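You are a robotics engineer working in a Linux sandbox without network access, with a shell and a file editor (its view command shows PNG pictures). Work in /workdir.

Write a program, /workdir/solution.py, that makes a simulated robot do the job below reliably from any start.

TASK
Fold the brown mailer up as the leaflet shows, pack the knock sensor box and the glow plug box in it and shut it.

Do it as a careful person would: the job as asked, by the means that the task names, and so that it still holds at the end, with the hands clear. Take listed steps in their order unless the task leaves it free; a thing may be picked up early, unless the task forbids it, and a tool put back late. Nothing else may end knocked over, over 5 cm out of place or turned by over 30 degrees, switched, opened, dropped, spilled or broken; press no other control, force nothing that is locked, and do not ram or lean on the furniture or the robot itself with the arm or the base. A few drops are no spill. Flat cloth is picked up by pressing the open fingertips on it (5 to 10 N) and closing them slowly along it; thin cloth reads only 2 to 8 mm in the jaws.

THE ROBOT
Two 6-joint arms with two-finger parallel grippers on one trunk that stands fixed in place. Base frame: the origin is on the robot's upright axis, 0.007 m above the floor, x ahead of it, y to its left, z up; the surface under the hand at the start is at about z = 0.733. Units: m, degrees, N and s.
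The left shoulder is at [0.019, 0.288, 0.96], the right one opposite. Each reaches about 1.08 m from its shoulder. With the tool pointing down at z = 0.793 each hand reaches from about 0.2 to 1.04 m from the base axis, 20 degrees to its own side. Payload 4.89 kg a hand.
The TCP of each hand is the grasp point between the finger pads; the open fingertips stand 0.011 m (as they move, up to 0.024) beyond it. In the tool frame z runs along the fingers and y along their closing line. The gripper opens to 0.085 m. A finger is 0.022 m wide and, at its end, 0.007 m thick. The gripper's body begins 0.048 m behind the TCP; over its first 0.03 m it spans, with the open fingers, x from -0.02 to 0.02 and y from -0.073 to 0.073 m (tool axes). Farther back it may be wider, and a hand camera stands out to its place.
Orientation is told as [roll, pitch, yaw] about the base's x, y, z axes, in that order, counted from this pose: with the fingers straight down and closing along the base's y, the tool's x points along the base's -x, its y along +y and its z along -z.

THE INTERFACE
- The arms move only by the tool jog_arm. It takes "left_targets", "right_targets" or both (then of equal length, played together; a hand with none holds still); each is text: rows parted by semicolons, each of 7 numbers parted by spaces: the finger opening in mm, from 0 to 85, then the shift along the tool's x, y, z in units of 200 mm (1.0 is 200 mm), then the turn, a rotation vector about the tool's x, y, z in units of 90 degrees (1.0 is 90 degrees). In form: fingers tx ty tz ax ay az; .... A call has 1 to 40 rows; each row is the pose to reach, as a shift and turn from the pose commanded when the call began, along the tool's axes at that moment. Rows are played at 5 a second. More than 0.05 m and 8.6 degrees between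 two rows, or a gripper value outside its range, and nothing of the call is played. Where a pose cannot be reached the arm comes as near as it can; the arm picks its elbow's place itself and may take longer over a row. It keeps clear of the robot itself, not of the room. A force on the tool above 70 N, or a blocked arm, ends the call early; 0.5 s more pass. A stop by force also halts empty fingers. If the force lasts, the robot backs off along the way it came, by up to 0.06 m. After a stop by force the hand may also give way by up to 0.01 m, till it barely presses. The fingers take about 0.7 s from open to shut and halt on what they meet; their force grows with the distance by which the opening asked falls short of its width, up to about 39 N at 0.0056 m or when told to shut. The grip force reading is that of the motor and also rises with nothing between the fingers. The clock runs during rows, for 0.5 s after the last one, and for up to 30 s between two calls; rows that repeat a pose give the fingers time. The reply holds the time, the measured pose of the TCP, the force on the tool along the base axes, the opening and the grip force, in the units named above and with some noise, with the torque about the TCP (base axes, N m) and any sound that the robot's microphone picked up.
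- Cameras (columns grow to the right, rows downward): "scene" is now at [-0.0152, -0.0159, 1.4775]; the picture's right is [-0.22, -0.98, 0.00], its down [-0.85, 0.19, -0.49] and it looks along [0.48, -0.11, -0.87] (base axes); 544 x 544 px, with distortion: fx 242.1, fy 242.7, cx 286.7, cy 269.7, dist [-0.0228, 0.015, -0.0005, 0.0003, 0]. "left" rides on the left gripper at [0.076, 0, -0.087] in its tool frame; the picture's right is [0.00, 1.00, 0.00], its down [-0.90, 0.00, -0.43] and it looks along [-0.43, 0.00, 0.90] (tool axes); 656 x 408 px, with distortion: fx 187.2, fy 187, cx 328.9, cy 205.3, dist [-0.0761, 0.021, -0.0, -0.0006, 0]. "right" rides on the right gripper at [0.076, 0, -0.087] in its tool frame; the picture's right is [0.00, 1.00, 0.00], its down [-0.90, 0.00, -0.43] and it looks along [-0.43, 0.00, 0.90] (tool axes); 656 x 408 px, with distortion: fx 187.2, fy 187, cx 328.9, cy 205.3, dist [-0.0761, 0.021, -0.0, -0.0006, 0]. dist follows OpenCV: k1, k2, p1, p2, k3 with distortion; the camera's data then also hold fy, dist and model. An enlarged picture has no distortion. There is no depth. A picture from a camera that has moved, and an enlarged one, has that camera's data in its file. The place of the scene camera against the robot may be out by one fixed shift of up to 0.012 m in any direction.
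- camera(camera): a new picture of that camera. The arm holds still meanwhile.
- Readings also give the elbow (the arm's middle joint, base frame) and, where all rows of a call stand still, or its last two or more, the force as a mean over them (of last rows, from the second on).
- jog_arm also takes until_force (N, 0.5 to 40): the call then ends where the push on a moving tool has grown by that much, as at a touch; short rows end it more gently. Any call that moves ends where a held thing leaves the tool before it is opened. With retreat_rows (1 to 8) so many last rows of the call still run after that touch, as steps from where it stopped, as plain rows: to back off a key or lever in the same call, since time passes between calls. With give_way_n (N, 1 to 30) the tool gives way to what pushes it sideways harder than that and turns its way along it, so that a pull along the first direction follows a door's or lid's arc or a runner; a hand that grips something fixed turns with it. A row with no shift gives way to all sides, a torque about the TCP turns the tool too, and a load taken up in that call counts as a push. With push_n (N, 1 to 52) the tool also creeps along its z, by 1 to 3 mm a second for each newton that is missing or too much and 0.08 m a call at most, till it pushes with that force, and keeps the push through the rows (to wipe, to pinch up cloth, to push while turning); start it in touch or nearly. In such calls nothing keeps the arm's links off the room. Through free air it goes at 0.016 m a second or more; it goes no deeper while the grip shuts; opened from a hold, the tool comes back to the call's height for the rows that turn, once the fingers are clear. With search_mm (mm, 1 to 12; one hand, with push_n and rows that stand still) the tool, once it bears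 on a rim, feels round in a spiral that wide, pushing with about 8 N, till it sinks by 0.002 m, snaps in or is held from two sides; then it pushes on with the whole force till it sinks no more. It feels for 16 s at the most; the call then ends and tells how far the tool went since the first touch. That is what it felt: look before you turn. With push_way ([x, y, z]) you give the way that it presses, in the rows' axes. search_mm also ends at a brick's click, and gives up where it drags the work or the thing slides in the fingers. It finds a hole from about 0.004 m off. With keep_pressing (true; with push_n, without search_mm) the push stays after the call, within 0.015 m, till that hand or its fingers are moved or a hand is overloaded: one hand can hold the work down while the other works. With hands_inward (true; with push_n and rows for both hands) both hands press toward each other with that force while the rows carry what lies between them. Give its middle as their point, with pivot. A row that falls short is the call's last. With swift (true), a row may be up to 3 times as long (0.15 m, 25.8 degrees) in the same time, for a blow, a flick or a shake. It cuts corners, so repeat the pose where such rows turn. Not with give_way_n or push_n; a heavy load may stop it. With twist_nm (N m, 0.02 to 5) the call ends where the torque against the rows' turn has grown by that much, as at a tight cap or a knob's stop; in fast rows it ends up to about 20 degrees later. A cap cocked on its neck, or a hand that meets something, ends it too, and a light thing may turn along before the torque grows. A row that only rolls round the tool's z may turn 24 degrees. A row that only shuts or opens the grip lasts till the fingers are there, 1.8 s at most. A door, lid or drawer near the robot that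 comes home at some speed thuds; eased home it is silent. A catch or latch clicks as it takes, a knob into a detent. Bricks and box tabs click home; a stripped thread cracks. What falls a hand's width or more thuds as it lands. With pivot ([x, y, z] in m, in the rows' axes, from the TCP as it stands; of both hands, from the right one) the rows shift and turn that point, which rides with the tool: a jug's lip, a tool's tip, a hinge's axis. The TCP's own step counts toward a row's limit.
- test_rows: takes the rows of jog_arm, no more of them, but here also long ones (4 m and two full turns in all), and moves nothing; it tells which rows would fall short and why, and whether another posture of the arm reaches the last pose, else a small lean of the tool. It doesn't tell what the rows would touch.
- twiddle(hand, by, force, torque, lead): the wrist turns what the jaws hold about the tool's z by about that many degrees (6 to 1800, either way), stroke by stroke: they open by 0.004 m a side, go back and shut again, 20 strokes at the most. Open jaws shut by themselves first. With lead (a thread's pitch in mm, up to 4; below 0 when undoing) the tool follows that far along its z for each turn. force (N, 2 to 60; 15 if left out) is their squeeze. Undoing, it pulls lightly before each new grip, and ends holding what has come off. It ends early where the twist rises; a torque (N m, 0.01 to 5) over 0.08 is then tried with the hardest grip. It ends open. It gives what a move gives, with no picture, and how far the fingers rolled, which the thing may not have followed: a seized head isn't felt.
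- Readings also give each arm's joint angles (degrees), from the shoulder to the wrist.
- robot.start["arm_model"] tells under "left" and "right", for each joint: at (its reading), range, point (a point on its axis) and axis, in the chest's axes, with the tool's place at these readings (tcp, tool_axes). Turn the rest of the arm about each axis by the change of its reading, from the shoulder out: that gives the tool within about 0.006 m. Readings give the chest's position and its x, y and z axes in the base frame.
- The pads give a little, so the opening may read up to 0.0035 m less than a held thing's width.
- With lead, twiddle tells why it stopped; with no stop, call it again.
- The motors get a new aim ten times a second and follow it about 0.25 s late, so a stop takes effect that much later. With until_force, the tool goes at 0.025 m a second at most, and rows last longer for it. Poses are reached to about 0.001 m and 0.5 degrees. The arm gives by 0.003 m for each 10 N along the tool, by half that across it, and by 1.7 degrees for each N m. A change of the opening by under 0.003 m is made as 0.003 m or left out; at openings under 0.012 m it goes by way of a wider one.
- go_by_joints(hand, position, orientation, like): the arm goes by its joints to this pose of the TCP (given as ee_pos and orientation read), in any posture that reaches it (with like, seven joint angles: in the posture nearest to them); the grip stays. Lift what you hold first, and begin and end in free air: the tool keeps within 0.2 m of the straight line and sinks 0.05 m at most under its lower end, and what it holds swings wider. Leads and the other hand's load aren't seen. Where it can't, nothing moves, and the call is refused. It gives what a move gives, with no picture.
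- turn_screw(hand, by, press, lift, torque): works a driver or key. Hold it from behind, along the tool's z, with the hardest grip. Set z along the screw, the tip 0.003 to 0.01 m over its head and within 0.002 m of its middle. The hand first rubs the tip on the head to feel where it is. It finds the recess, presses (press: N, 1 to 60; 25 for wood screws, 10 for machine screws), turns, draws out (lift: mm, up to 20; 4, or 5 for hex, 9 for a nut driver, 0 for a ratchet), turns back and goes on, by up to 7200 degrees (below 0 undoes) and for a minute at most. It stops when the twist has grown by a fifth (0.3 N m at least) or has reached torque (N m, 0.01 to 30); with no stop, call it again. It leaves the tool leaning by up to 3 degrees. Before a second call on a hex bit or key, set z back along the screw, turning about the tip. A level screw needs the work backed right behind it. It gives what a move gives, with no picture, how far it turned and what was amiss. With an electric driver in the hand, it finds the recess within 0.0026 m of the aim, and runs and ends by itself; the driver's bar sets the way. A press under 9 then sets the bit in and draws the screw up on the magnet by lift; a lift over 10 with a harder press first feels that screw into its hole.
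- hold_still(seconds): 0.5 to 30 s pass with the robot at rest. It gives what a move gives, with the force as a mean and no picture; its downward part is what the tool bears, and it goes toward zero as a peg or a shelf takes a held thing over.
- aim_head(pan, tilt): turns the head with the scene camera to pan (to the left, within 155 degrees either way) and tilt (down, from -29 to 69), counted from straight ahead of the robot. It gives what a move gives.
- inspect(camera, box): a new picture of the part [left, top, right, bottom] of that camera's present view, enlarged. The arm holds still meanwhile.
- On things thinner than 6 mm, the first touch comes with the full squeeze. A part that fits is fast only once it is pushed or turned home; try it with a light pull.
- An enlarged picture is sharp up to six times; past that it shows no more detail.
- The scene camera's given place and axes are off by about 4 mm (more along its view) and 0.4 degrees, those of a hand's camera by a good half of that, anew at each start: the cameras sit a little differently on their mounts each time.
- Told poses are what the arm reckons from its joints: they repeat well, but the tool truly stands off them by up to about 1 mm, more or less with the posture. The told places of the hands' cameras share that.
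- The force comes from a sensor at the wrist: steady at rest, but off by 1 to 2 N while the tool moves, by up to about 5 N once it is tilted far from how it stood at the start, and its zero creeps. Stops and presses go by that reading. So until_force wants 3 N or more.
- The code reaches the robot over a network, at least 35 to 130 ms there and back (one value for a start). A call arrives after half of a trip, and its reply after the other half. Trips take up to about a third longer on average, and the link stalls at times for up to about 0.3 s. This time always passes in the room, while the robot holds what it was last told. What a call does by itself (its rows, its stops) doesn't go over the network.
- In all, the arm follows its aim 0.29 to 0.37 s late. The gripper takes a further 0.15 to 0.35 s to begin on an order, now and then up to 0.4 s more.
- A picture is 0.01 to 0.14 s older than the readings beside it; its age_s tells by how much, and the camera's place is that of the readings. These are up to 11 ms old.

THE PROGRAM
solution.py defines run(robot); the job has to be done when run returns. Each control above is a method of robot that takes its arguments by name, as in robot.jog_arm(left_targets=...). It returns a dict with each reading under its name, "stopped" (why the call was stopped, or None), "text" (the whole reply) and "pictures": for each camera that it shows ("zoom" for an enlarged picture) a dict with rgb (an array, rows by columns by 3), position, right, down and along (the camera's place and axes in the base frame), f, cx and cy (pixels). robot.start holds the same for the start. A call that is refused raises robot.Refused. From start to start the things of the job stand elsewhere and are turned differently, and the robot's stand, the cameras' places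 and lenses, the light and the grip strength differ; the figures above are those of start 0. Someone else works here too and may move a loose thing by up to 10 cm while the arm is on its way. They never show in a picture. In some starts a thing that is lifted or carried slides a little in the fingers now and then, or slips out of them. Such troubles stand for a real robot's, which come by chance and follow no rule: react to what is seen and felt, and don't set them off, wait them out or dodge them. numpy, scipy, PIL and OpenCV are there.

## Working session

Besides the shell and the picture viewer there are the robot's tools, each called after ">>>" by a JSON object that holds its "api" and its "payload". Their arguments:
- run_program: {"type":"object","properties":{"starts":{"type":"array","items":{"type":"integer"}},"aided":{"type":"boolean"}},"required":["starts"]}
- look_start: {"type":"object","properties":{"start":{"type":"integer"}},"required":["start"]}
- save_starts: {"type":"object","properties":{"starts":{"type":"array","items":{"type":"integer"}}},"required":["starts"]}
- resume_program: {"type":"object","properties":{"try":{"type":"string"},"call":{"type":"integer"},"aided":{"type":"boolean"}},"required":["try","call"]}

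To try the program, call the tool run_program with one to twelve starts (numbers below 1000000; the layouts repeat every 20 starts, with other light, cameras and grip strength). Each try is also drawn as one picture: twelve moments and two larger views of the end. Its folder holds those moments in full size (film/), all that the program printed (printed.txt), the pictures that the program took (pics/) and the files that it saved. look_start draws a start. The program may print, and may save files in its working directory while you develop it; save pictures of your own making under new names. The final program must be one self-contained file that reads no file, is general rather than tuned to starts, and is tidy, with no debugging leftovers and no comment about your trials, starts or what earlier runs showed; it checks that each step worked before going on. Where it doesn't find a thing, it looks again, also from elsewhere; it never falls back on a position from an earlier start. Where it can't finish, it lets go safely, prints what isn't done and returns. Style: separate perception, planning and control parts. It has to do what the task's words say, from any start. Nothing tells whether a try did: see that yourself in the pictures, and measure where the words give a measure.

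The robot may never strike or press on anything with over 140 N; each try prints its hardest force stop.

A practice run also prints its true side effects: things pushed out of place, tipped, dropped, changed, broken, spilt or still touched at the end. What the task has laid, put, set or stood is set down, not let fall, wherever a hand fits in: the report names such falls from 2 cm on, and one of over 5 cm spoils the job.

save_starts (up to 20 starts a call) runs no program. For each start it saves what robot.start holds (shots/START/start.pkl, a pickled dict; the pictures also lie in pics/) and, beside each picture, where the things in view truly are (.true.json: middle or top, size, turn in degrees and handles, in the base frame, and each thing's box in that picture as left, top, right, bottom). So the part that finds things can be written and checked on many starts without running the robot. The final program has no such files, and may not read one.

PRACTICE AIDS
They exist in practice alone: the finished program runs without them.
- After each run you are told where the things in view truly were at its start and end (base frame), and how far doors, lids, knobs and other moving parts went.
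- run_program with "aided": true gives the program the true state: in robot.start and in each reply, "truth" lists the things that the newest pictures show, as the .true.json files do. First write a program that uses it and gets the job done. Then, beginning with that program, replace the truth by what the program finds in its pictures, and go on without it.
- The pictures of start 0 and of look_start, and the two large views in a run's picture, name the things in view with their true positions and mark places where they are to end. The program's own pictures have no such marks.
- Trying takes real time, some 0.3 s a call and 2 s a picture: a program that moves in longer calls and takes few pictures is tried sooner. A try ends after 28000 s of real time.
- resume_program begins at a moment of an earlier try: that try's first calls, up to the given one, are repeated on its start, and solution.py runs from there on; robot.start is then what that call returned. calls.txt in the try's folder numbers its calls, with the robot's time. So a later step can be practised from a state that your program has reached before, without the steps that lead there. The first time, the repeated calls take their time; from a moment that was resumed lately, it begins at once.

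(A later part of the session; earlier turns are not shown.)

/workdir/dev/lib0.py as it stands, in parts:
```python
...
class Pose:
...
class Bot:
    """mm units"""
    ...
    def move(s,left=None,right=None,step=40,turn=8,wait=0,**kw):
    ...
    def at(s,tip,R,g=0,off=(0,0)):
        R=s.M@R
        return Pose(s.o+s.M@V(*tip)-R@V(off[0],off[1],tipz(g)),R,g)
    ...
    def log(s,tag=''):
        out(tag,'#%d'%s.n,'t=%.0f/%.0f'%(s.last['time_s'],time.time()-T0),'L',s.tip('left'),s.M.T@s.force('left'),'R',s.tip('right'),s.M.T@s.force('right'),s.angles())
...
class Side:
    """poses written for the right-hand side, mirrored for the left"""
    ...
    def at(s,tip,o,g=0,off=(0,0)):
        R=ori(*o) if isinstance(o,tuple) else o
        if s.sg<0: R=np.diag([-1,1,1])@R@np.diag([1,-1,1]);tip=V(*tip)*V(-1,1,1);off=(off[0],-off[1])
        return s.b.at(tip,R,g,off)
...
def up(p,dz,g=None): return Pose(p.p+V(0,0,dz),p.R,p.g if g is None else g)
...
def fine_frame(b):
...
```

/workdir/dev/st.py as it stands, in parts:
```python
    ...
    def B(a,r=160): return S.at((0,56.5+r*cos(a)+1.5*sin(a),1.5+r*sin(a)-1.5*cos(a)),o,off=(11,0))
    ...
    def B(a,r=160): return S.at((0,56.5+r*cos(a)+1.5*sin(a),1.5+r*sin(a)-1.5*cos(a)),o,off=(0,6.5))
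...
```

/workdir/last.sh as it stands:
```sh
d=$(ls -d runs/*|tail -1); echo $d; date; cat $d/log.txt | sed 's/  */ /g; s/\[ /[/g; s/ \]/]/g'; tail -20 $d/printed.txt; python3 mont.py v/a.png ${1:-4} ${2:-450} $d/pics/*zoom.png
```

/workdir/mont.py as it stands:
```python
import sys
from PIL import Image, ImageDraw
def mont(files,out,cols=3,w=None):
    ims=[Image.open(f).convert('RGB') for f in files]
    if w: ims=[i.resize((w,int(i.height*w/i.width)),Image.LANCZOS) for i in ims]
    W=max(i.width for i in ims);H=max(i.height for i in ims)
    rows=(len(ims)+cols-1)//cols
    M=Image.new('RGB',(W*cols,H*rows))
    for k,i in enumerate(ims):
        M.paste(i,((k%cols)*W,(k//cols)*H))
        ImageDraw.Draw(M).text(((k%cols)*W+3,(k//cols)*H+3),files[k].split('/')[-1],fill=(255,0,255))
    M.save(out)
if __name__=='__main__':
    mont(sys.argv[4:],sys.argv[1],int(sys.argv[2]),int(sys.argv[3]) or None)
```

```bash
cd /workdir; sh last.sh
```

```text
runs/011_start9
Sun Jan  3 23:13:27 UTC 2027
shifted #4 t=7/12 L [-1.2 15.4 40.4] [-0.3 -0.6 -0.3] R [248.8 -10.6 199.6] [-0.2 0.2 -0.1] | [0.5 0.3 2.] -81.0 0
hold #5 t=9/15 L [-19. 9.8 3.5] [-0.3 -5.6 24.2] R [21.3 -134.4 0.8] [0. 0.3 0.2] | [0.5 0.3 2.] -81.0 0
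edge #6 t=11/20 L [-20.1 11.9 3.6] [-2.7 -1.1 22.9] R [22.3 -126.7 0.6] [2.2 -8.7 1.5] | [-0.2 2.5 2.] -80.0 0
front #7 t=16/29 L [-20.1 12.1 3.6] [-2.5 -1. 23.2] R [21.8 -57.4 59.4] [0.1 -0.4 -0.2] | [-0.1 3.5 2.] -80.0 0
off #8 t=16/31 L [-20.1 12.1 3.6] [-2.9 -0.4 22.9] R [21.7 -57.8 96.1] [0.1 0.1 -0.2] | [-0.1 3.5 2.] -80.0 0
at tuck #9 t=21/38 L [-20.1 12.1 3.6] [-2.4 -0.7 23.1] R [14.5 295.8 1.1] [-0.2 0.5 0.7] | [-0.1 3.5 2.] -80.0 0
edge #10 t=22/41 L [-20. 12. 3.6] [-2.4 -0.6 23.] R [15.1 286.6 3.2] [-0.4 2.8 3.8] | [-0.1 3.5 2.] -80.0 0
tuck #11 t=27/48 L [-20. 12. 3.6] [-2.3 -0.6 23.3] R [15.1 226.2 52.7] [-0.4 0.3 -0.1] | [-0.1 3.5 2.] -80.0 0
off #12 t=28/50 L [-20. 12. 3.6] [-2.7 -0.8 22.6] R [14.9 226.5 71.2] [-0.1 0.1 -0.2] | [-0.1 3.5 2.] -80.0 0
around #13 t=30/53 L [-20. 12. 3.6] [-2.4 -0.8 23.4] R [14.4 244.7 24.1] [-0. -0.1 0.4] | [-0.1 3.5 2.] -80.0 0
grip 0.0 #14 t=32/57 L [-20. 12. 3.6] [-2.3 -0.7 23.1] R [14.7 231.1 24.] [0.1 0.2 -0.1] | [-0.1 3.5 2.] -80.0 0
20 #15 t=34/60 L [-20. 12. 3.6] [-2.3 -0.6 23.] R [15.1 218.1 83.] [0.1 -0.1 -0.2] | [-0.1 3.5 2.] -80.0 0
85 #16 t=37/66 L [-20. 12. 3.6] [-2.2 -0.6 22.9] R [14.6 63.8 194.3] [0.5 -0.2 0.1] | [-0.1 3.5 2.] -80.0 0
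45 #19 t=39/71 L [-19.9 12. 3.6] [-1.9 -1.3 23.4] R [15.2 175.7 145.4] [0.3 0.1 0.4] | [-0.1 3.5 2.] -80.0 0
off #20 t=41/73 L [-19.9 12. 3.6] [-2.6 -0.5 23.] R [14.5 166.7 203.2] [-0.1 -0.2 0.1] | [-0.1 3.5 2.] -80.0 0
STATE 20 {"o": [468.6, 23.4, 730.0], "yaw": -81.04}
hold B #22 t=48/83 L [-140.3 0.2 3.4] [0.9 -6.3 26.7] R [21.6 -121.1 35.2] [-0.2 -0.4 0.7] | [0.9 3.3 2.] -80.0 0
130 #24 t=67/111 L [-140.3 0.3 3.4] [0.8 -5.8 26.3] R [21.8 -33.5 44.7] [-0.1 -0.3 0.2] | [0.9 3.3 2.] -80.0 0
off #25 t=69/114 L [-140.3 0.3 3.4] [0.7 -5.8 26.1] R [22.1 -96.1 48.4] [0. 0.1 0.1] | [0.9 3.3 2.] -80.0 0
147 #26 t=74/122 L [-140.3 0.3 3.4] [0.7 -5.6 26.3] R [22.2 -22.2 29.] [-0.1 -0.2 0.5] | [0.9 3.3 2.] -80.0 0
off #27 t=77/127 L [-140.3 0.4 3.4] [0.2 -4.1 27.2] R [22.1 -88.5 252.4] [-0.2 -0.2 -0.1] | [0.9 3.3 2.] -80.0 0
behind #28 t=81/133 L [-140.3 0.4 3.4] [-0.1 -4.4 27.3] R [0. 239.5 135.4] [-0. -0.2 0.3] | [0.9 3.3 2.] -80.0 0
90 #30 t=84/140 L [-140.3 0.3 3.4] [-0. -3.4 26.6] R [-0.5 63.8 171.8] [-0.1 0.2 0.1] | [0.9 3.3 2.] -80.0 0
130 #31 t=87/144 L [-140.3 0.4 3.4] [0.3 -3.9 26.8] R [-0.4 -38.8 125.5] [0.1 -0.1 0.4] | [0.9 3.3 2.] -80.0 0
155 #32 t=89/147 L [-140.3 0.4 3.4] [0.2 -3.9 26.8] R [-0.4 -81.9 70.9] [-0.2 -0.1 0.1] | [0.9 3.3 2.] -80.0 0
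off #34 t=94/155 L [-140.3 0.5 3.4] [0.3 -4.4 27.1] R [-0. 143.6 139.8] [-0.3 -0.1 0.2] | [0.9 3.3 2.] -80.0 0
STATE 35 {"o": [468.6, 23.4, 730.0], "yaw": -81.04}
```

View /workdir/v/a.png

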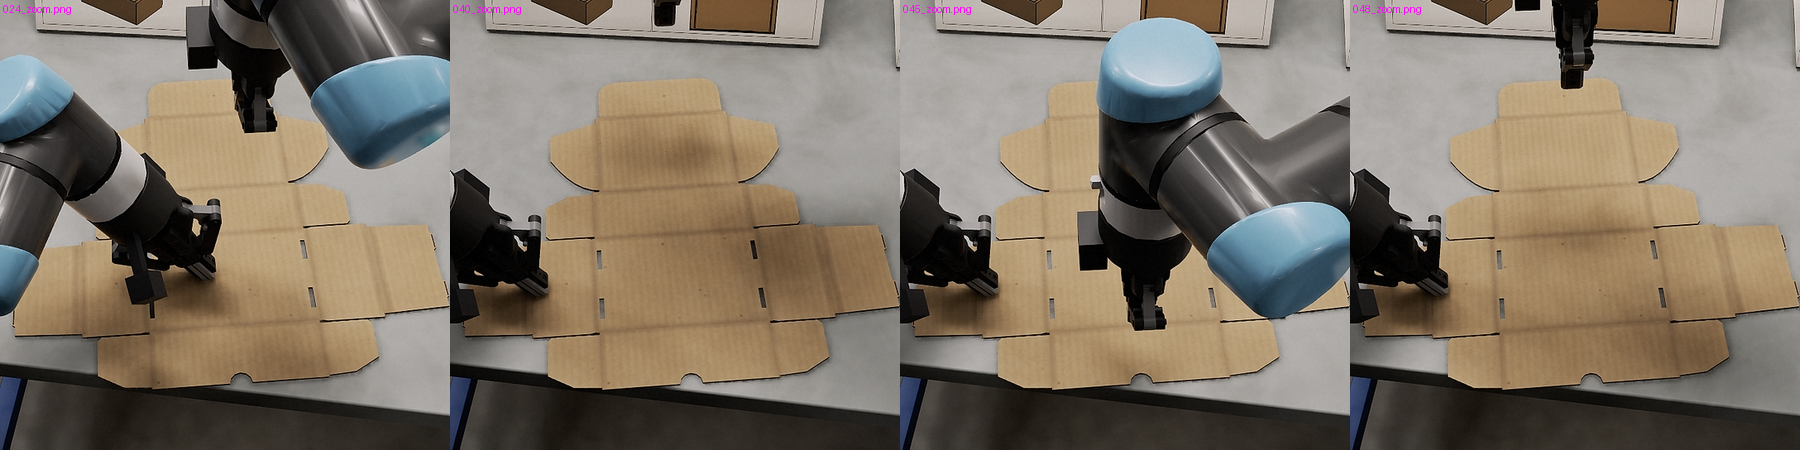

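```bash
cd /workdir; cat > dev/e5.py <<'E'
def run(robot):
    b=Bot(robot);fine_frame(b);L=Side(b,-1);R=Side(b,1)
    for o,off,g,pl,pr in (((-90,0,0),(0,0),0,(190,-100,0),(190,120,0)),((-90,30,0),(0,-6.5),0,(190,120,0),(190,-100,0)),((0,30,0),(11,0),0,(190,-100,0),(190,120,0))):
        A=L.at(pl,o,g,off);B=R.at(pr,o,g,off)
        b.move(left=[up(A,60),up(A,3)],right=[up(B,60),up(B,3)],wait=3)
        for d in ((0,0,-5),(0,0,-12),(4,0,-12),(-4,0,-12),(0,4,-12),(0,-4,-12)):
            b.move(left=Pose(A.p+d,A.R,g),right=Pose(B.p+d,B.R,g),wait=3)
        b.move(left=[up(A,-5),Pose(A.p+(0,25,-5),A.R,g)],right=[up(B,-5),Pose(B.p+(0,-25,-5),B.R,g)],step=5);b.log('slide')
        b.move(left=up(A,60),right=up(B,60))
E
cat dev/lib0.py dev/st.py dev/e5.py > solution.py
```

```text
(no output)
```

>>> {"api": "run_program", "payload": {"starts": [9], "aided": true}}

```text
start 9: the program ran to its end; ended at 46 s after 27 calls; force stops 0; side effects: none; picture: runs/012_start9/film.png
truly, at the start (base frame, m): brown mailer middle [0.519, 0.032, 0.732], turned -81.0 degrees; knock sensor box middle [0.517, -0.268, 0.739], turned 13.0 degrees; brown mailer inside top [0.523, 0.033, 0.733], turned -81.0 degrees; glow plug box middle [0.469, 0.327, 0.741], turned 121.0 degrees; brown mailer right inner wall middle [0.547, -0.155, 0.732], turned to 0.0 degrees (shut 90.0, open 0.0); brown mailer right wall top middle [0.542, -0.121, 0.732], turned to 0.0 degrees (shut 90.0, open 0.0); brown mailer left lid wing middle [0.676, 0.158, 0.732], turned to 0.0 degrees (shut 90.0, open 0.0); brown mailer right back ear middle [0.621, -0.064, 0.732], turned to 0.0 degrees (shut 90.0, open 0.0); brown mailer right outer wall middle [0.537, -0.087, 0.732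], turned to -0.0 degrees (shut 90.0, open 0.0); brown mailer left back ear middle [0.588, 0.154, 0.732], turned to 0.0 degrees (shut 90.0, open 0.0); brown mailer right lid wing middle [0.707, -0.041, 0.732], turned to 0.0 degrees (shut 90.0, open 0.0); brown mailer right front ear middle [0.45, -0.09, 0.732], turned to -0.0 degrees (shut 90.0, open 0.0); brown mailer left inner wall middle [0.49, 0.219, 0.732], turned to 0.0 degrees (shut 90.0, open 0.0); brown mailer left wall top middle [0.495, 0.185, 0.732], turned to 0.0 degrees (shut 90.0, open 0.0); leaflet middle [0.922, 0.088, 0.863], turned -89.0 degrees; brown mailer lid middle [0.691, 0.058, 0.732], turned to -0.0 degrees (shut 90.0, open 0.0)
truly, at the end (base frame, m): brown mailer middle [0.519, 0.032, 0.732], turned -81.0 degrees; knock sensor box middle [0.517, -0.268, 0.739], turned 13.0 degrees; brown mailer inside top [0.523, 0.033, 0.733], turned -81.0 degrees; glow plug box middle [0.469, 0.327, 0.741], turned 121.0 degrees; brown mailer left front ear middle [0.416, 0.127, 0.732], turned to -0.0 degrees (shut 90.0, open 0.0); brown mailer right back ear middle [0.621, -0.064, 0.732], turned to 0.0 degrees (shut 90.0, open 0.0); brown mailer left inner wall middle [0.49, 0.219, 0.732], turned to 0.0 degrees (shut 90.0, open 0.0); brown mailer left wall top middle [0.495, 0.185, 0.732], turned to 0.0 degrees (shut 90.0, open 0.0); brown mailer right lid wing middle [0.707, -0.041, 0.732], turned to 0.0 degrees (shut 90.0, open 0.0); brown mailer right inner wall middle [0.547, -0.155, 0.732], turned to 0.0 degrees (shut 90.0, open 0.0); brown mailer left outer wall middle [0.5, 0.151, 0.732], turned to -0.0 degrees (shut 90.0, open 0.0); brown mailer right wall top middle [0.542, -0.121, 0.732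], turned to 0.0 degrees (shut 90.0, open 0.0); brown mailer right outer wall middle [0.537, -0.087, 0.732], turned to -0.0 degrees (shut 90.0, open 0.0); brown mailer front wall middle [0.432, 0.019, 0.732], turned to 0.0 degrees (shut 90.0, open 0.0); brown mailer back wall middle [0.606, 0.045, 0.732], turned to -0.0 degrees (shut 90.0, open 0.0); brown mailer lid middle [0.691, 0.058, 0.732], turned to -0.0 degrees (shut 90.0, open 0.0)
truly, parts that move: brown mailer right inner wall turns from 90 (shut) to 0 (open) degrees: 0 at the start, 0 to 0 on the way, 0 at the end; brown mailer right wall top turns from 90 (shut) to 0 (open) degrees: 0 at the start, 0 to 0 on the way, 0 at the end; brown mailer left lid wing turns from 90 (shut) to 0 (open) degrees: 0 at the start, 0 to 0 on the way, 0 at the end; brown mailer right back ear turns from 90 (shut) to 0 (open) degrees: 0 at the start, 0 to 0 on the way, 0 at the end; brown mailer right outer wall turns from 90 (shut) to 0 (open) degrees: -0 at the start, -0 to -0 on the way, -0 at the end; brown mailer left back ear turns from 90 (shut) to 0 (open) degrees: 0 at the start, 0 to 0 on the way, 0 at the end; brown mailer right lid wing turns from 90 (shut) to 0 (open) degrees: 0 at the start, 0 to 0 on the way, 0 at the end; brown mailer right front ear turns from 90 (shut) to 0 (open) degrees: -0 at the start, -0 to -0 on the way, -0 at the end
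```

```bash
cd /workdir; cat runs/012*/log.txt; cat > fitk.py <<'E'
import json,pickle,numpy as np,glob
from scipy.spatial.transform import Rotation as Rot
np.set_printoptions(precision=2,suppress=True,linewidth=200)
AM=pickle.load(open('shots/9/start.pkl','rb'))['arm_model']
def fk(h,q):
    m=AM[h];R=np.eye(3);t=np.zeros(3);P=[];A=[]
    for i in range(7):
        p=R@m['point'][i]+t;a=R@m['axis'][i];P.append(p);A.append(a)
        D=Rot.from_rotvec(a*np.radians(q[i]-m['at'][i])).as_matrix();R=D@R;t=D@(t-p)+p
    return np.array(P),np.array(A),R@m['tcp']+t
rows=[];ys=[];info=[]
for f in glob.glob('runs/01[12]*/calls.jsonl'):
  for l in open(f):
    d=json.loads(l);r=d['r']
    for h in('left','right'):
        if h+'_mean force' not in r: continue
        F=np.array(r[h+'_mean force']);T=np.array(r[h+'_ft_torque'])
        if np.linalg.norm(F)<4: continue
        e=np.array(r[h+'_ee_pos'])*1000-d['cmd'][h][0]
        P,A,tcp=fk(h,r[h+'_joint angles']);J=np.cross(A,tcp-P);tau=J@F+A@T
        R=np.array(d['cmd'][h][1]);z=R[:,2]
        Rm=Rot.from_euler('xyz',r[h+'_orientation'],degrees=True).as_matrix()@np.diag([-1,1,-1])
        er=Rot.from_matrix(Rm@R.T).as_rotvec(degrees=True)
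        rows.append(np.c_[(J*tau[:,None])[[0,1,3,4,5]].T,z*(z@F),F-z*(z@F)]);ys.append(e);info.append((h,F,T,er))
X=np.vstack(rows);y=np.concatenate(ys);c=np.linalg.lstsq(X,y,rcond=None)[0];print(c,1000/c[:5],np.std(X@c-y))
for a,b,i in list(zip(rows,ys,info))[::3]: print(*i,b,a@c)
E
python3 fitk.py
```

```text
slide #8 t=15/19 L [-212.2  -95.8    0.1] [ 6.9 -1.6 13.6] R [212.3 117.2   0.1] [-6.2  0.7  9.9]  | [0.1 0.4 2. ] -81.0 0
slide #17 t=29/39 L [-206.8  124.     2.2] [ 6.3 -2.6 10.3] R [ 207.2 -102.7    2.2] [-6.4  0.5 12.2]  | [0.1 0.4 2. ] -81.0 0
slide #26 t=45/60 L [-201.9  -96.     5.7] [ 9.9 -3.6 16.4] R [202.5 117.3   5.8] [-6.6  0.9 11.6]  | [0.1 0.4 2. ] -81.0 0
[ 0.47  0.43  0.28  0.07 -0.37  0.28  0.26] [ 2113.65  2337.64  3528.64 13334.54 -2738.4 ] 0.344384599233466
left [-3.24  1.72 15.53] [-0.1   0.11 -0.01] [-0.08 -0.11  0.1 ] [-0.31 -0.14  5.09] [-0.17  0.25  5.23]
right [-6.47 -2.14 25.84] [-0.09  0.32  0.01] [-0.08 -0.11 -0.  ] [ 0.23  0.4  12.09] [ 0.41  0.14 12.11]
left [ 1.7   1.   33.58] [-0.09  0.24 -0.02] [-0.25 -0.34  0.1 ] [ 3.59 -0.14 12.09] [ 3.09 -0.25 11.99]
right [ -5.83 -10.62  25.93] [-0.27  0.24  0.09] [-0.58 -0.19  0.1 ] [ 0.73 -3.2  12.39] [ 1.12 -3.37 12.03]
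left [-3.4   0.25  9.45] [-0.15 -0.13  0.14] [-0.4  -0.06 -0.3 ] [-0.29  0.18  3.79] [-0.41  0.25  3.56]
right [-7.87  0.36 33.88] [0.35 0.18 0.06] [0.87 0.24 0.3 ] [-0.38 -0.22 10.69] [-0.93 -0.22 10.99]
left [ 3.66 -1.87 26.26] [-0.37 -0.04  0.1 ] [-0.82 -0.63 -0.21] [ 3.41  0.38 10.69] [ 3.54  0.43 10.82]
right [ -7.14 -10.66  33.9 ] [0.11 0.2  0.1 ] [0.18 0.13 0.3 ] [-0.38 -3.92 10.79] [-0.06 -3.73 11.32]
left [-4.04  0.83 17.48] [-0.04 -0.12  0.13] [-0.2  -0.03  0.1 ] [-0.62  0.61  4.94] [-0.68  0.53  5.31]
right [-6.61 -0.27 27.18] [0.12 0.15 0.01] [ 0.42 -0.11 -0.  ] [ 0.54 -0.25 12.04] [ 0.28 -0.02 11.86]
left [ 1.06  2.15 37.67] [-0.08 -0.19  0.09] [-0.38 -0.84  0.05] [ 2.98  0.71 11.84] [ 2.36  1.72 11.88]
right [-6.39 -9.39 27.9 ] [-0.13  0.15  0.08] [-0.18 -0.12 -0.05] [ 0.54 -4.05 12.14] [ 1.14 -3.83 12.37]
left [-1.48  2.54 22.93] [-0.11 -0.13  0.17] [-0.35 -0.36 -0.16] [1.62 1.15 9.29] [1.51 0.73 8.96]
right [2.73 0.86 3.76] [-0.05 -0.02  0.02] [ 0.13 -0.18 -0.26] [ 0.59 -0.05  2.45] [1.44 0.28 2.73]
left [-0.94  2.08 22.93] [-0.14 -0.12  0.12] [-0.35 -0.36 -0.26] [1.82 1.05 9.29] [1.71 0.59 9.01]
left [-3.78 -0.84 26.78] [-0.25 -0.15  0.16] [-0.74 -0.42 -0.16] [0.25 0.29 8.99] [0.23 0.17 8.88]
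```

```bash
cd /workdir && ls && cat dev/lib0.py
```

```text
dev
fitk.py
geo.py
last.sh
mont.py
pics
rect.py
rect2.py
runs
shots
solution.py
start0
top.py
v
import time,json
import numpy as np
import cv2
from scipy.spatial.transform import Rotation as Rot, Slerp
np.set_printoptions(precision=1,suppress=True,linewidth=200)
T0=time.time()
def out(*a):
    with open('log.txt','a') as f: print(*a,file=f)
DOWN=np.diag([-1.,1.,-1.])
def rot(axis,deg):
    a={'x':[1,0,0],'y':[0,1,0],'z':[0,0,1]}[axis] if isinstance(axis,str) else np.asarray(axis,float)/np.linalg.norm(axis)
    return Rot.from_rotvec(np.radians(deg)*np.asarray(a,float)).as_matrix()
def V(*a): return np.array(a,float)
class Pose:
    def __init__(s,p,R,g): s.p=np.array(p,float);s.R=np.array(R);s.g=g
def tipz(g):
    y=g/2-5.7
    return np.sqrt(57.49**2-y*y)-44+11
class Bot:
    """mm units"""
    def __init__(s,robot):
        s.r=robot;s.last=robot.start;s.T={}
        s.note(robot.start)
        s.cmd={h:s.meas(h) for h in('left','right')}
        for h in s.cmd:
            g=s.cmd[h].g; s.cmd[h].g=0 if g<4 else min(85,round(g))
    def note(s,r):
        s.n=getattr(s,'n',-1)+1
        if 'left_ee_pos' in r: s.last=r
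        s.new=set()
        for t in r.get('truth') or []:
            s.T[t['name']]=t;s.new.add(t['name'])
        return r
    def meas(s,h):
        r=s.last
        return Pose(np.array(r[h+'_ee_pos'])*1000,Rot.from_euler('xyz',r[h+'_orientation'],degrees=True).as_matrix()@DOWN,r[h+'_finger_gap']*1000)
    def force(s,h): return np.array(s.last.get(h+'_mean force',s.last[h+'_wrist_force']))
    def text(s,h,rows):
        c=s.cmd[h]
        return ';'.join('%.2f '%q.g+' '.join('%.5f'%v for v in np.r_[c.R.T@(q.p-c.p)/200,Rot.from_matrix(c.R.T@q.R).as_rotvec(degrees=True)/90]) for q in rows)
    def rows(s,paths,step,turn):
        out={h:[] for h in paths};n=max(len(p) for p in paths.values())
        cur={h:s.cmd[h] for h in paths}
        for i in range(n):
            nx={h:p[min(i,len(p)-1)] for h,p in paths.items()}
            k=1
            for h in paths:
                k=max(k,np.linalg.norm(nx[h].p-cur[h].p)/step,np.degrees(Rot.from_matrix(cur[h].R.T@nx[h].R).magnitude())/turn)
            k=int(np.ceil(k-1e-9))
            for h in paths:
                a,b=cur[h],nx[h];rv=Rot.from_matrix(a.R.T@b.R).as_rotvec()
                for j in range(1,k+1):
                    t=j/k;out[h].append(Pose(a.p+(b.p-a.p)*t,a.R@Rot.from_rotvec(rv*t).as_matrix(),a.g+(b.g-a.g)*t))
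            cur=nx
        return out
    def move(s,left=None,right=None,step=40,turn=8,wait=0,**kw):
        paths={h:(p if isinstance(p,list) else [p]) for h,p in(('left',left),('right',right)) if p is not None}
        rows=s.rows(paths,step,turn)
        for h in rows: rows[h]+=[rows[h][-1]]*wait
        n=len(next(iter(rows.values())))
        for i in range(0,n,40):
            r=s.note(s.r.jog_arm(**{h+'_targets':s.text(h,rows[h][i:i+40]) for h in rows},**kw))
            for h in rows: s.cmd[h]=rows[h][i:i+40][-1]
            with open('calls.jsonl','a') as f: f.write(json.dumps({'r':{k:v for k,v in r.items() if k not in('text','pictures')},'cmd':{h:[c.p.tolist(),c.R.tolist(),float(c.g)] for h,c in s.cmd.items()}},default=lambda a:a.tolist())+'\n')
            extra=[l for l in r['text'].split('\n') if not l.startswith(('left_','right_','chest','head','time_s','left joints allow','right joints allow'))]
            if extra: out('   >>',r['time_s'],[e.replace('the force on the tool changed by as much as was asked; the commanded pose now lies on the row\'s line, as far along as the tool got','touch') for e in extra])
            if r['stopped'] or 'push_n' in kw:
                for h in rows:
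                    m=s.meas(h);s.cmd[h]=Pose(m.p,m.R,s.cmd[h].g)
                if r['stopped']: break
        return r
    def frame(s):
        m=s.T['brown mailer'];s.M=rot('z',m['yaw']);s.o=V(m['centre'][0],m['centre'][1],m['foot_top_z'][0])*1000
    def at(s,tip,R,g=0,off=(0,0)):
        R=s.M@R
        return Pose(s.o+s.M@V(*tip)-R@V(off[0],off[1],tipz(g)),R,g)
    def tip(s,h,off=(0,0)):
        m=s.meas(h);return s.M.T@(m.p+m.R@V(off[0],off[1],tipz(m.g))-s.o)
    def angles(s):
        m=s.T['brown mailer']
        return ' '.join('%s=%.0f'%(''.join(w[0] for w in n.split()[2:]),t['now']) for n,t in sorted(s.T.items()) if n in s.new and 'now' in t and n.startswith('brown') and abs(t['now'])>0.5)+' | %s %s %s'%(s.M.T@(np.array(m['centre'])*1000-s.o),m['yaw'],m['tilt'])
    def log(s,tag=''):
        out(tag,'#%d'%s.n,'t=%.0f/%.0f'%(s.last['time_s'],time.time()-T0),'L',s.tip('left'),s.M.T@s.force('left'),'R',s.tip('right'),s.M.T@s.force('right'),s.angles())
    def zoom(s,c=(0,40,40),half=230,cam='scene'):
        if not hasattr(s,'cam') or cam!='scene':
            P=s.note(s.r.camera(camera=cam))['pictures'][cam]
            if cam=='scene': s.cam=P
        else: P=s.cam
        d=(s.o+s.M@V(*c))/1000-P['position'];z=d@P['along'];u=P['cx']+P['f']*(d@P['right'])/z;v=P['cy']+P['f']*(d@P['down'])/z;w=half/1000*P['f']/z
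        H,W=P['rgb'].shape[:2]
        return s.note(s.r.inspect(camera=cam,box=[max(0,int(u-w*W/H)),max(0,int(v-w)),min(W,int(u+w*W/H)),min(H,int(v+w))]))
def ori(cam,lean=0,toward=0):
    """camera side azimuth; body leans toward azimuth"""
    return rot([-np.sin(np.radians(toward)),np.cos(np.radians(toward)),0],lean)@rot('z',cam-180)@DOWN
def sin(a): return np.sin(np.radians(a))
def cos(a): return np.cos(np.radians(a))

class Side:
    """poses written for the right-hand side, mirrored for the left"""
    def __init__(s,b,sg): s.b=b;s.sg=sg;s.w='right' if sg>0 else 'left';s.h='left' if sg>0 else 'right'
    def at(s,tip,o,g=0,off=(0,0)):
        R=ori(*o) if isinstance(o,tuple) else o
        if s.sg<0: R=np.diag([-1,1,1])@R@np.diag([1,-1,1]);tip=V(*tip)*V(-1,1,1);off=(off[0],-off[1])
        return s.b.at(tip,R,g,off)
    def work(s,p,**k): return s.b.move(**{s.w:p},**k)
    def hold(s,p,**k): return s.b.move(**{s.h:p},**k)
    def both(s,w,h,**k): return s.b.move(**{s.w:w,s.h:h},**k)
def up(p,dz,g=None): return Pose(p.p+V(0,0,dz),p.R,p.g if g is None else g)
def save(b):
    out('STATE',b.n,json.dumps({'o':b.o.round(2).tolist(),'yaw':round(float(np.degrees(np.arctan2(b.M[1,0],b.M[0,0]))),2)}))
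def fine_frame(b):
    P={'back wall':(0,56.5),'front wall':(0,-56.5),'left outer wall':(-88.2,0),'right outer wall':(88.2,0)}
    b.frame()
    A=[(0,0)];B=[b.o[:2]];yaw=b.T['brown mailer']['yaw'];ys=[]
    for n in b.new:
        k=n[13:];t=b.T[n]
        if k in P: A.append(P[k]);B.append(np.array(t['pivot'][:2])*1000)
    A=np.array(A,float);B=np.array(B);o=(B-A@b.M[:2,:2].T).mean(0)
    num=den=0
    for n in b.new:
        k=n[13:];t=b.T[n]
        for key in('centre','pivot'):
            if key not in t: continue
            q=b.M[:2,:2].T@(np.array(t[key][:2])*1000-o)
            if k.endswith(('er wall','wall top')): num+=q[0]*q[1];den+=q[0]**2
            if k in('back wall','front wall','lid','tuck flap'): num-=q[0]*q[1];den+=q[1]**2
    b.o[:2]=o;b.M=rot('z',yaw+np.degrees(num/(den+3000)))
```

```bash
cd /workdir && cat dev/st.py && cat dev/e3.py && cat fitk.py && cat last.sh && ls runs runs/010* | head -60
```

```text
def shift(b,dy):
    R=ori(-90)
    b.move(left=b.at((0,30,100),R,0),right=b.at((250,-60,200),R));b.move(left=b.at((0,30,0),R))
    b.move(left=b.at((0,30+dy,0),R),step=10);b.move(left=b.at((0,30+dy,40),R));fine_frame(b);b.log('shifted')
def walls(b):
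    S=Side(b,1)
    H=S.at((-25,10,3),(-90,30,180),off=(0,6.5));E=(-11,0);X=22;o=(-90,3.5,-90)
    def P(a,d=7): return S.at((X,-56.5-(63-d)*cos(a),1.3+(63-d)*sin(a)),o,off=E)
    S.both([up(P(0,-4),100),up(P(0,-4),20),P(0,-4)],[up(H,40),up(H,10),up(H,-12)]);b.log('hold')
    S.work(P(0),step=4,wait=2);b.log('edge')
    S.work([P(a,np.interp(a,[0,50,100],[7,7,4])) for a in range(5,101,5)]);b.log('front')
    S.work(up(P(100),40));b.log('off')
    o=(0,5,90);E=(0,6.5);X=15
    def P(a,d=6): return S.at((X,228.9+(56.6-d)*cos(a),1.3+(56.6-d)*sin(a)),o,off=E)
    S.work([S.at((120,0,130),(-45,0,0)),up(P(0,-4),60),P(0,-4)]);b.log('at tuck')
    S.work(P(0),step=4,wait=2);b.log('edge')
    S.work([P(a,np.interp(a,[0,50,100],[6,6,4])) for a in range(5,101,5)]);b.log('tuck')
    S.work(up(P(100),20));b.log('off')
    def G(th,ph,g=0,r=22): return S.at((X,56.5+172.8*cos(th)+r*cos(ph),1.5+172.8*sin(th)+r*sin(ph)),(0,90-ph,90),g)
    S.work([S.at((X,245,70),(0,5,90),60),S.at((X,245,24),(0,5,90),60)],step=15);b.log('around')
    S.work(G(0,85),step=3,wait=3);b.log('grip %s'%b.meas('right').g)
    S.work([G(t,85+t*.3) for t in range(4,21,4)],wait=2);b.log('20')
    S.work([G(t,85+t*.3) for t in range(25,86,6)],wait=2);b.log('85');b.zoom()
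    S.work([G(t,85+t*.3) for t in range(85,44,-8)]);b.log('45')
    S.work([G(45,98.5,40)]*3+[G(45,98.5,40,80)]);b.log('off')
def overbend(b):
    S=Side(b,1)
    H=S.at((-146,0,3),(-90,30,180),off=(0,6.5));E=(-11,0);X=22;o=(-90,0,0)
    def Q(a,r=55): return S.at((X,-56.5-r*cos(a)-1.5*sin(a),1.5+r*sin(a)-1.5*cos(a)),o,off=E)
    S.hold([up(b.cmd[S.h],40),up(H,20),up(H,-12)],step=25)
    back=S.at((X,-110,35),o,off=E)
    S.work([S.at((X,-50,230),o),up(back,60),back]);b.log('hold B')
    S.work([Q(a) for a in range(80,131,10)],step=8);b.note(b.r.hold_still(seconds=15));b.log('130')
    S.work([Q(110),Q(90),Q(60)],step=12);b.log('off')
    S.work([Q(a) for a in range(80,141,10)]+[up(Q(147),-4)],step=8,wait=2);b.log('147')
    S.work([Q(130),Q(110),Q(90),Q(70),up(Q(70),200)],step=25);b.log('off')
    def B(a,r=160): return S.at((0,56.5+r*cos(a)+1.5*sin(a),1.5+r*sin(a)-1.5*cos(a)),o,off=(11,0))
    o=(0,0,0)
    def B(a,r=160): return S.at((0,56.5+r*cos(a)+1.5*sin(a),1.5+r*sin(a)-1.5*cos(a)),o,off=(0,6.5))
    S.work([S.at((0,240,230),o),S.at((0,240,135),o)]);b.log('behind');b.zoom()
    S.work([B(a,r) for a,r in((45,195),(60,190),(75,180),(90,170))],step=15);b.log('90')
    S.work([B(a) for a in range(100,131,10)],step=15,wait=2);b.log('130')
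    S.work([B(a) for a in range(140,156,5)],step=15,wait=2);b.log('155');b.zoom()
    S.work([B(a) for a in range(150,59,-10)],step=25);b.log('off');b.zoom()
def run(robot):
    b=Bot(robot);b.frame()
    RL=ori(150,30,150);RR=ori(-90,3.5,-90);X=22
    b.move(left=b.at((-20,45,100),RL),right=b.at((X,-135,100),RR))
    E=(-11,0)
    b.move(left=b.at((-20,45,6),RL,off=(11,0)),right=b.at((X,-123,1),RR,off=E),wait=2);b.log('above')
    c=b.cmd['left'];r=b.move(left=c,wait=5,push_n=35,keep_pressing=True,push_way=list(c.R.T@V(-.4,0,-1)));b.log('L touch')
    def P(a,d=7): return b.at((X,-56.5-(63-d)*cos(a),1.3+(63-d)*sin(a)),RR,off=E)
    def Q(a,r=45): return b.at((X,-56.5-r*cos(a)-1.5*sin(a),1.5+r*sin(a)-1.5*cos(a)),RR,off=E)
    def log(t):
        b.log(t);a=b.T['brown mailer front wall']['now'];f=b.M.T@b.force('right');p=b.tip('right',E)-V(0,-56.5,1.5)
        out('      angle %.1f M=%.0f Nmm, Fn=%.1f'%(a,p[1]*f[2]-p[2]*f[1],-f[1]*cos(a)+f[2]*sin(a)))
    b.move(right=P(0),step=2,wait=3);log('edge')
    a0=0
    for a in (10,15,20,30,45,60):
        b.move(right=[P(t) for t in np.linspace(a0,a,5)[1:]],wait=4);log(a);a0=a
    b.move(right=P(60,-10),step=4);log('off')
    if b.T['brown mailer front wall']['now']<10: return
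    b.move(right=[b.at((X,-125,60),RR,off=E),b.at((X,-125,8),RR,off=E)],step=20)
    b.move(right=[b.at((X,-105,8),RR,off=E),Q(70,40),Q(90)],step=6,wait=4);log('90')
    back=b.at((X,-125,25),RR,off=E)
    b.move(right=back,step=12,wait=2);log('off')
    for A in (90,110,130,150,170):
        b.move(right=[Q(90)]+[Q(a) for a in range(100,A+1,10)],step=12,wait=4);log(A)
        b.move(right=[Q(a) for a in range(A,89,-10)]+[back],step=12);b.log('off')
    b.note(robot.hold_still(seconds=10));b.log('10s')
    b.note(robot.hold_still(seconds=30));b.log('30s')
    b.zoom()
import json,pickle,numpy as np,glob
from scipy.spatial.transform import Rotation as Rot
np.set_printoptions(precision=2,suppress=True,linewidth=200)
AM=pickle.load(open('shots/9/start.pkl','rb'))['arm_model']
def fk(h,q):
    m=AM[h];R=np.eye(3);t=np.zeros(3);P=[];A=[]
    for i in range(7):
        p=R@m['point'][i]+t;a=R@m['axis'][i];P.append(p);A.append(a)
        D=Rot.from_rotvec(a*np.radians(q[i]-m['at'][i])).as_matrix();R=D@R;t=D@(t-p)+p
    return np.array(P),np.array(A),R@m['tcp']+t
rows=[];ys=[];info=[]
for f in glob.glob('runs/01[12]*/calls.jsonl'):
  for l in open(f):
    d=json.loads(l);r=d['r']
    for h in('left','right'):
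        if h+'_mean force' not in r: continue
        F=np.array(r[h+'_mean force']);T=np.array(r[h+'_ft_torque'])
        if np.linalg.norm(F)<4: continue
        e=np.array(r[h+'_ee_pos'])*1000-d['cmd'][h][0]
        P,A,tcp=fk(h,r[h+'_joint angles']);J=np.cross(A,tcp-P);tau=J@F+A@T
        R=np.array(d['cmd'][h][1]);z=R[:,2]
        Rm=Rot.from_euler('xyz',r[h+'_orientation'],degrees=True).as_matrix()@np.diag([-1,1,-1])
        er=Rot.from_matrix(Rm@R.T).as_rotvec(degrees=True)
        rows.append(np.c_[(J*tau[:,None])[[0,1,3,4,5]].T,z*(z@F),F-z*(z@F)]);ys.append(e);info.append((h,F,T,er))
X=np.vstack(rows);y=np.concatenate(ys);c=np.linalg.lstsq(X,y,rcond=None)[0];print(c,1000/c[:5],np.std(X@c-y))
for a,b,i in list(zip(rows,ys,info))[::3]: print(*i,b,a@c)
d=$(ls -d runs/*|tail -1); echo $d; date; cat $d/log.txt | sed 's/  */ /g; s/\[ /[/g; s/ \]/]/g'; tail -20 $d/printed.txt; python3 mont.py v/a.png ${1:-4} ${2:-450} $d/pics/*zoom.png
runs:
002_start1
003_start9
004_start9
005_start9
006_start9
007_start9
008_start9
009_start9
010_start9
011_start9
012_start9

runs/010_start9:
calls.txt
film
film.png
log.txt
pics
printed.txt
solution.py
```

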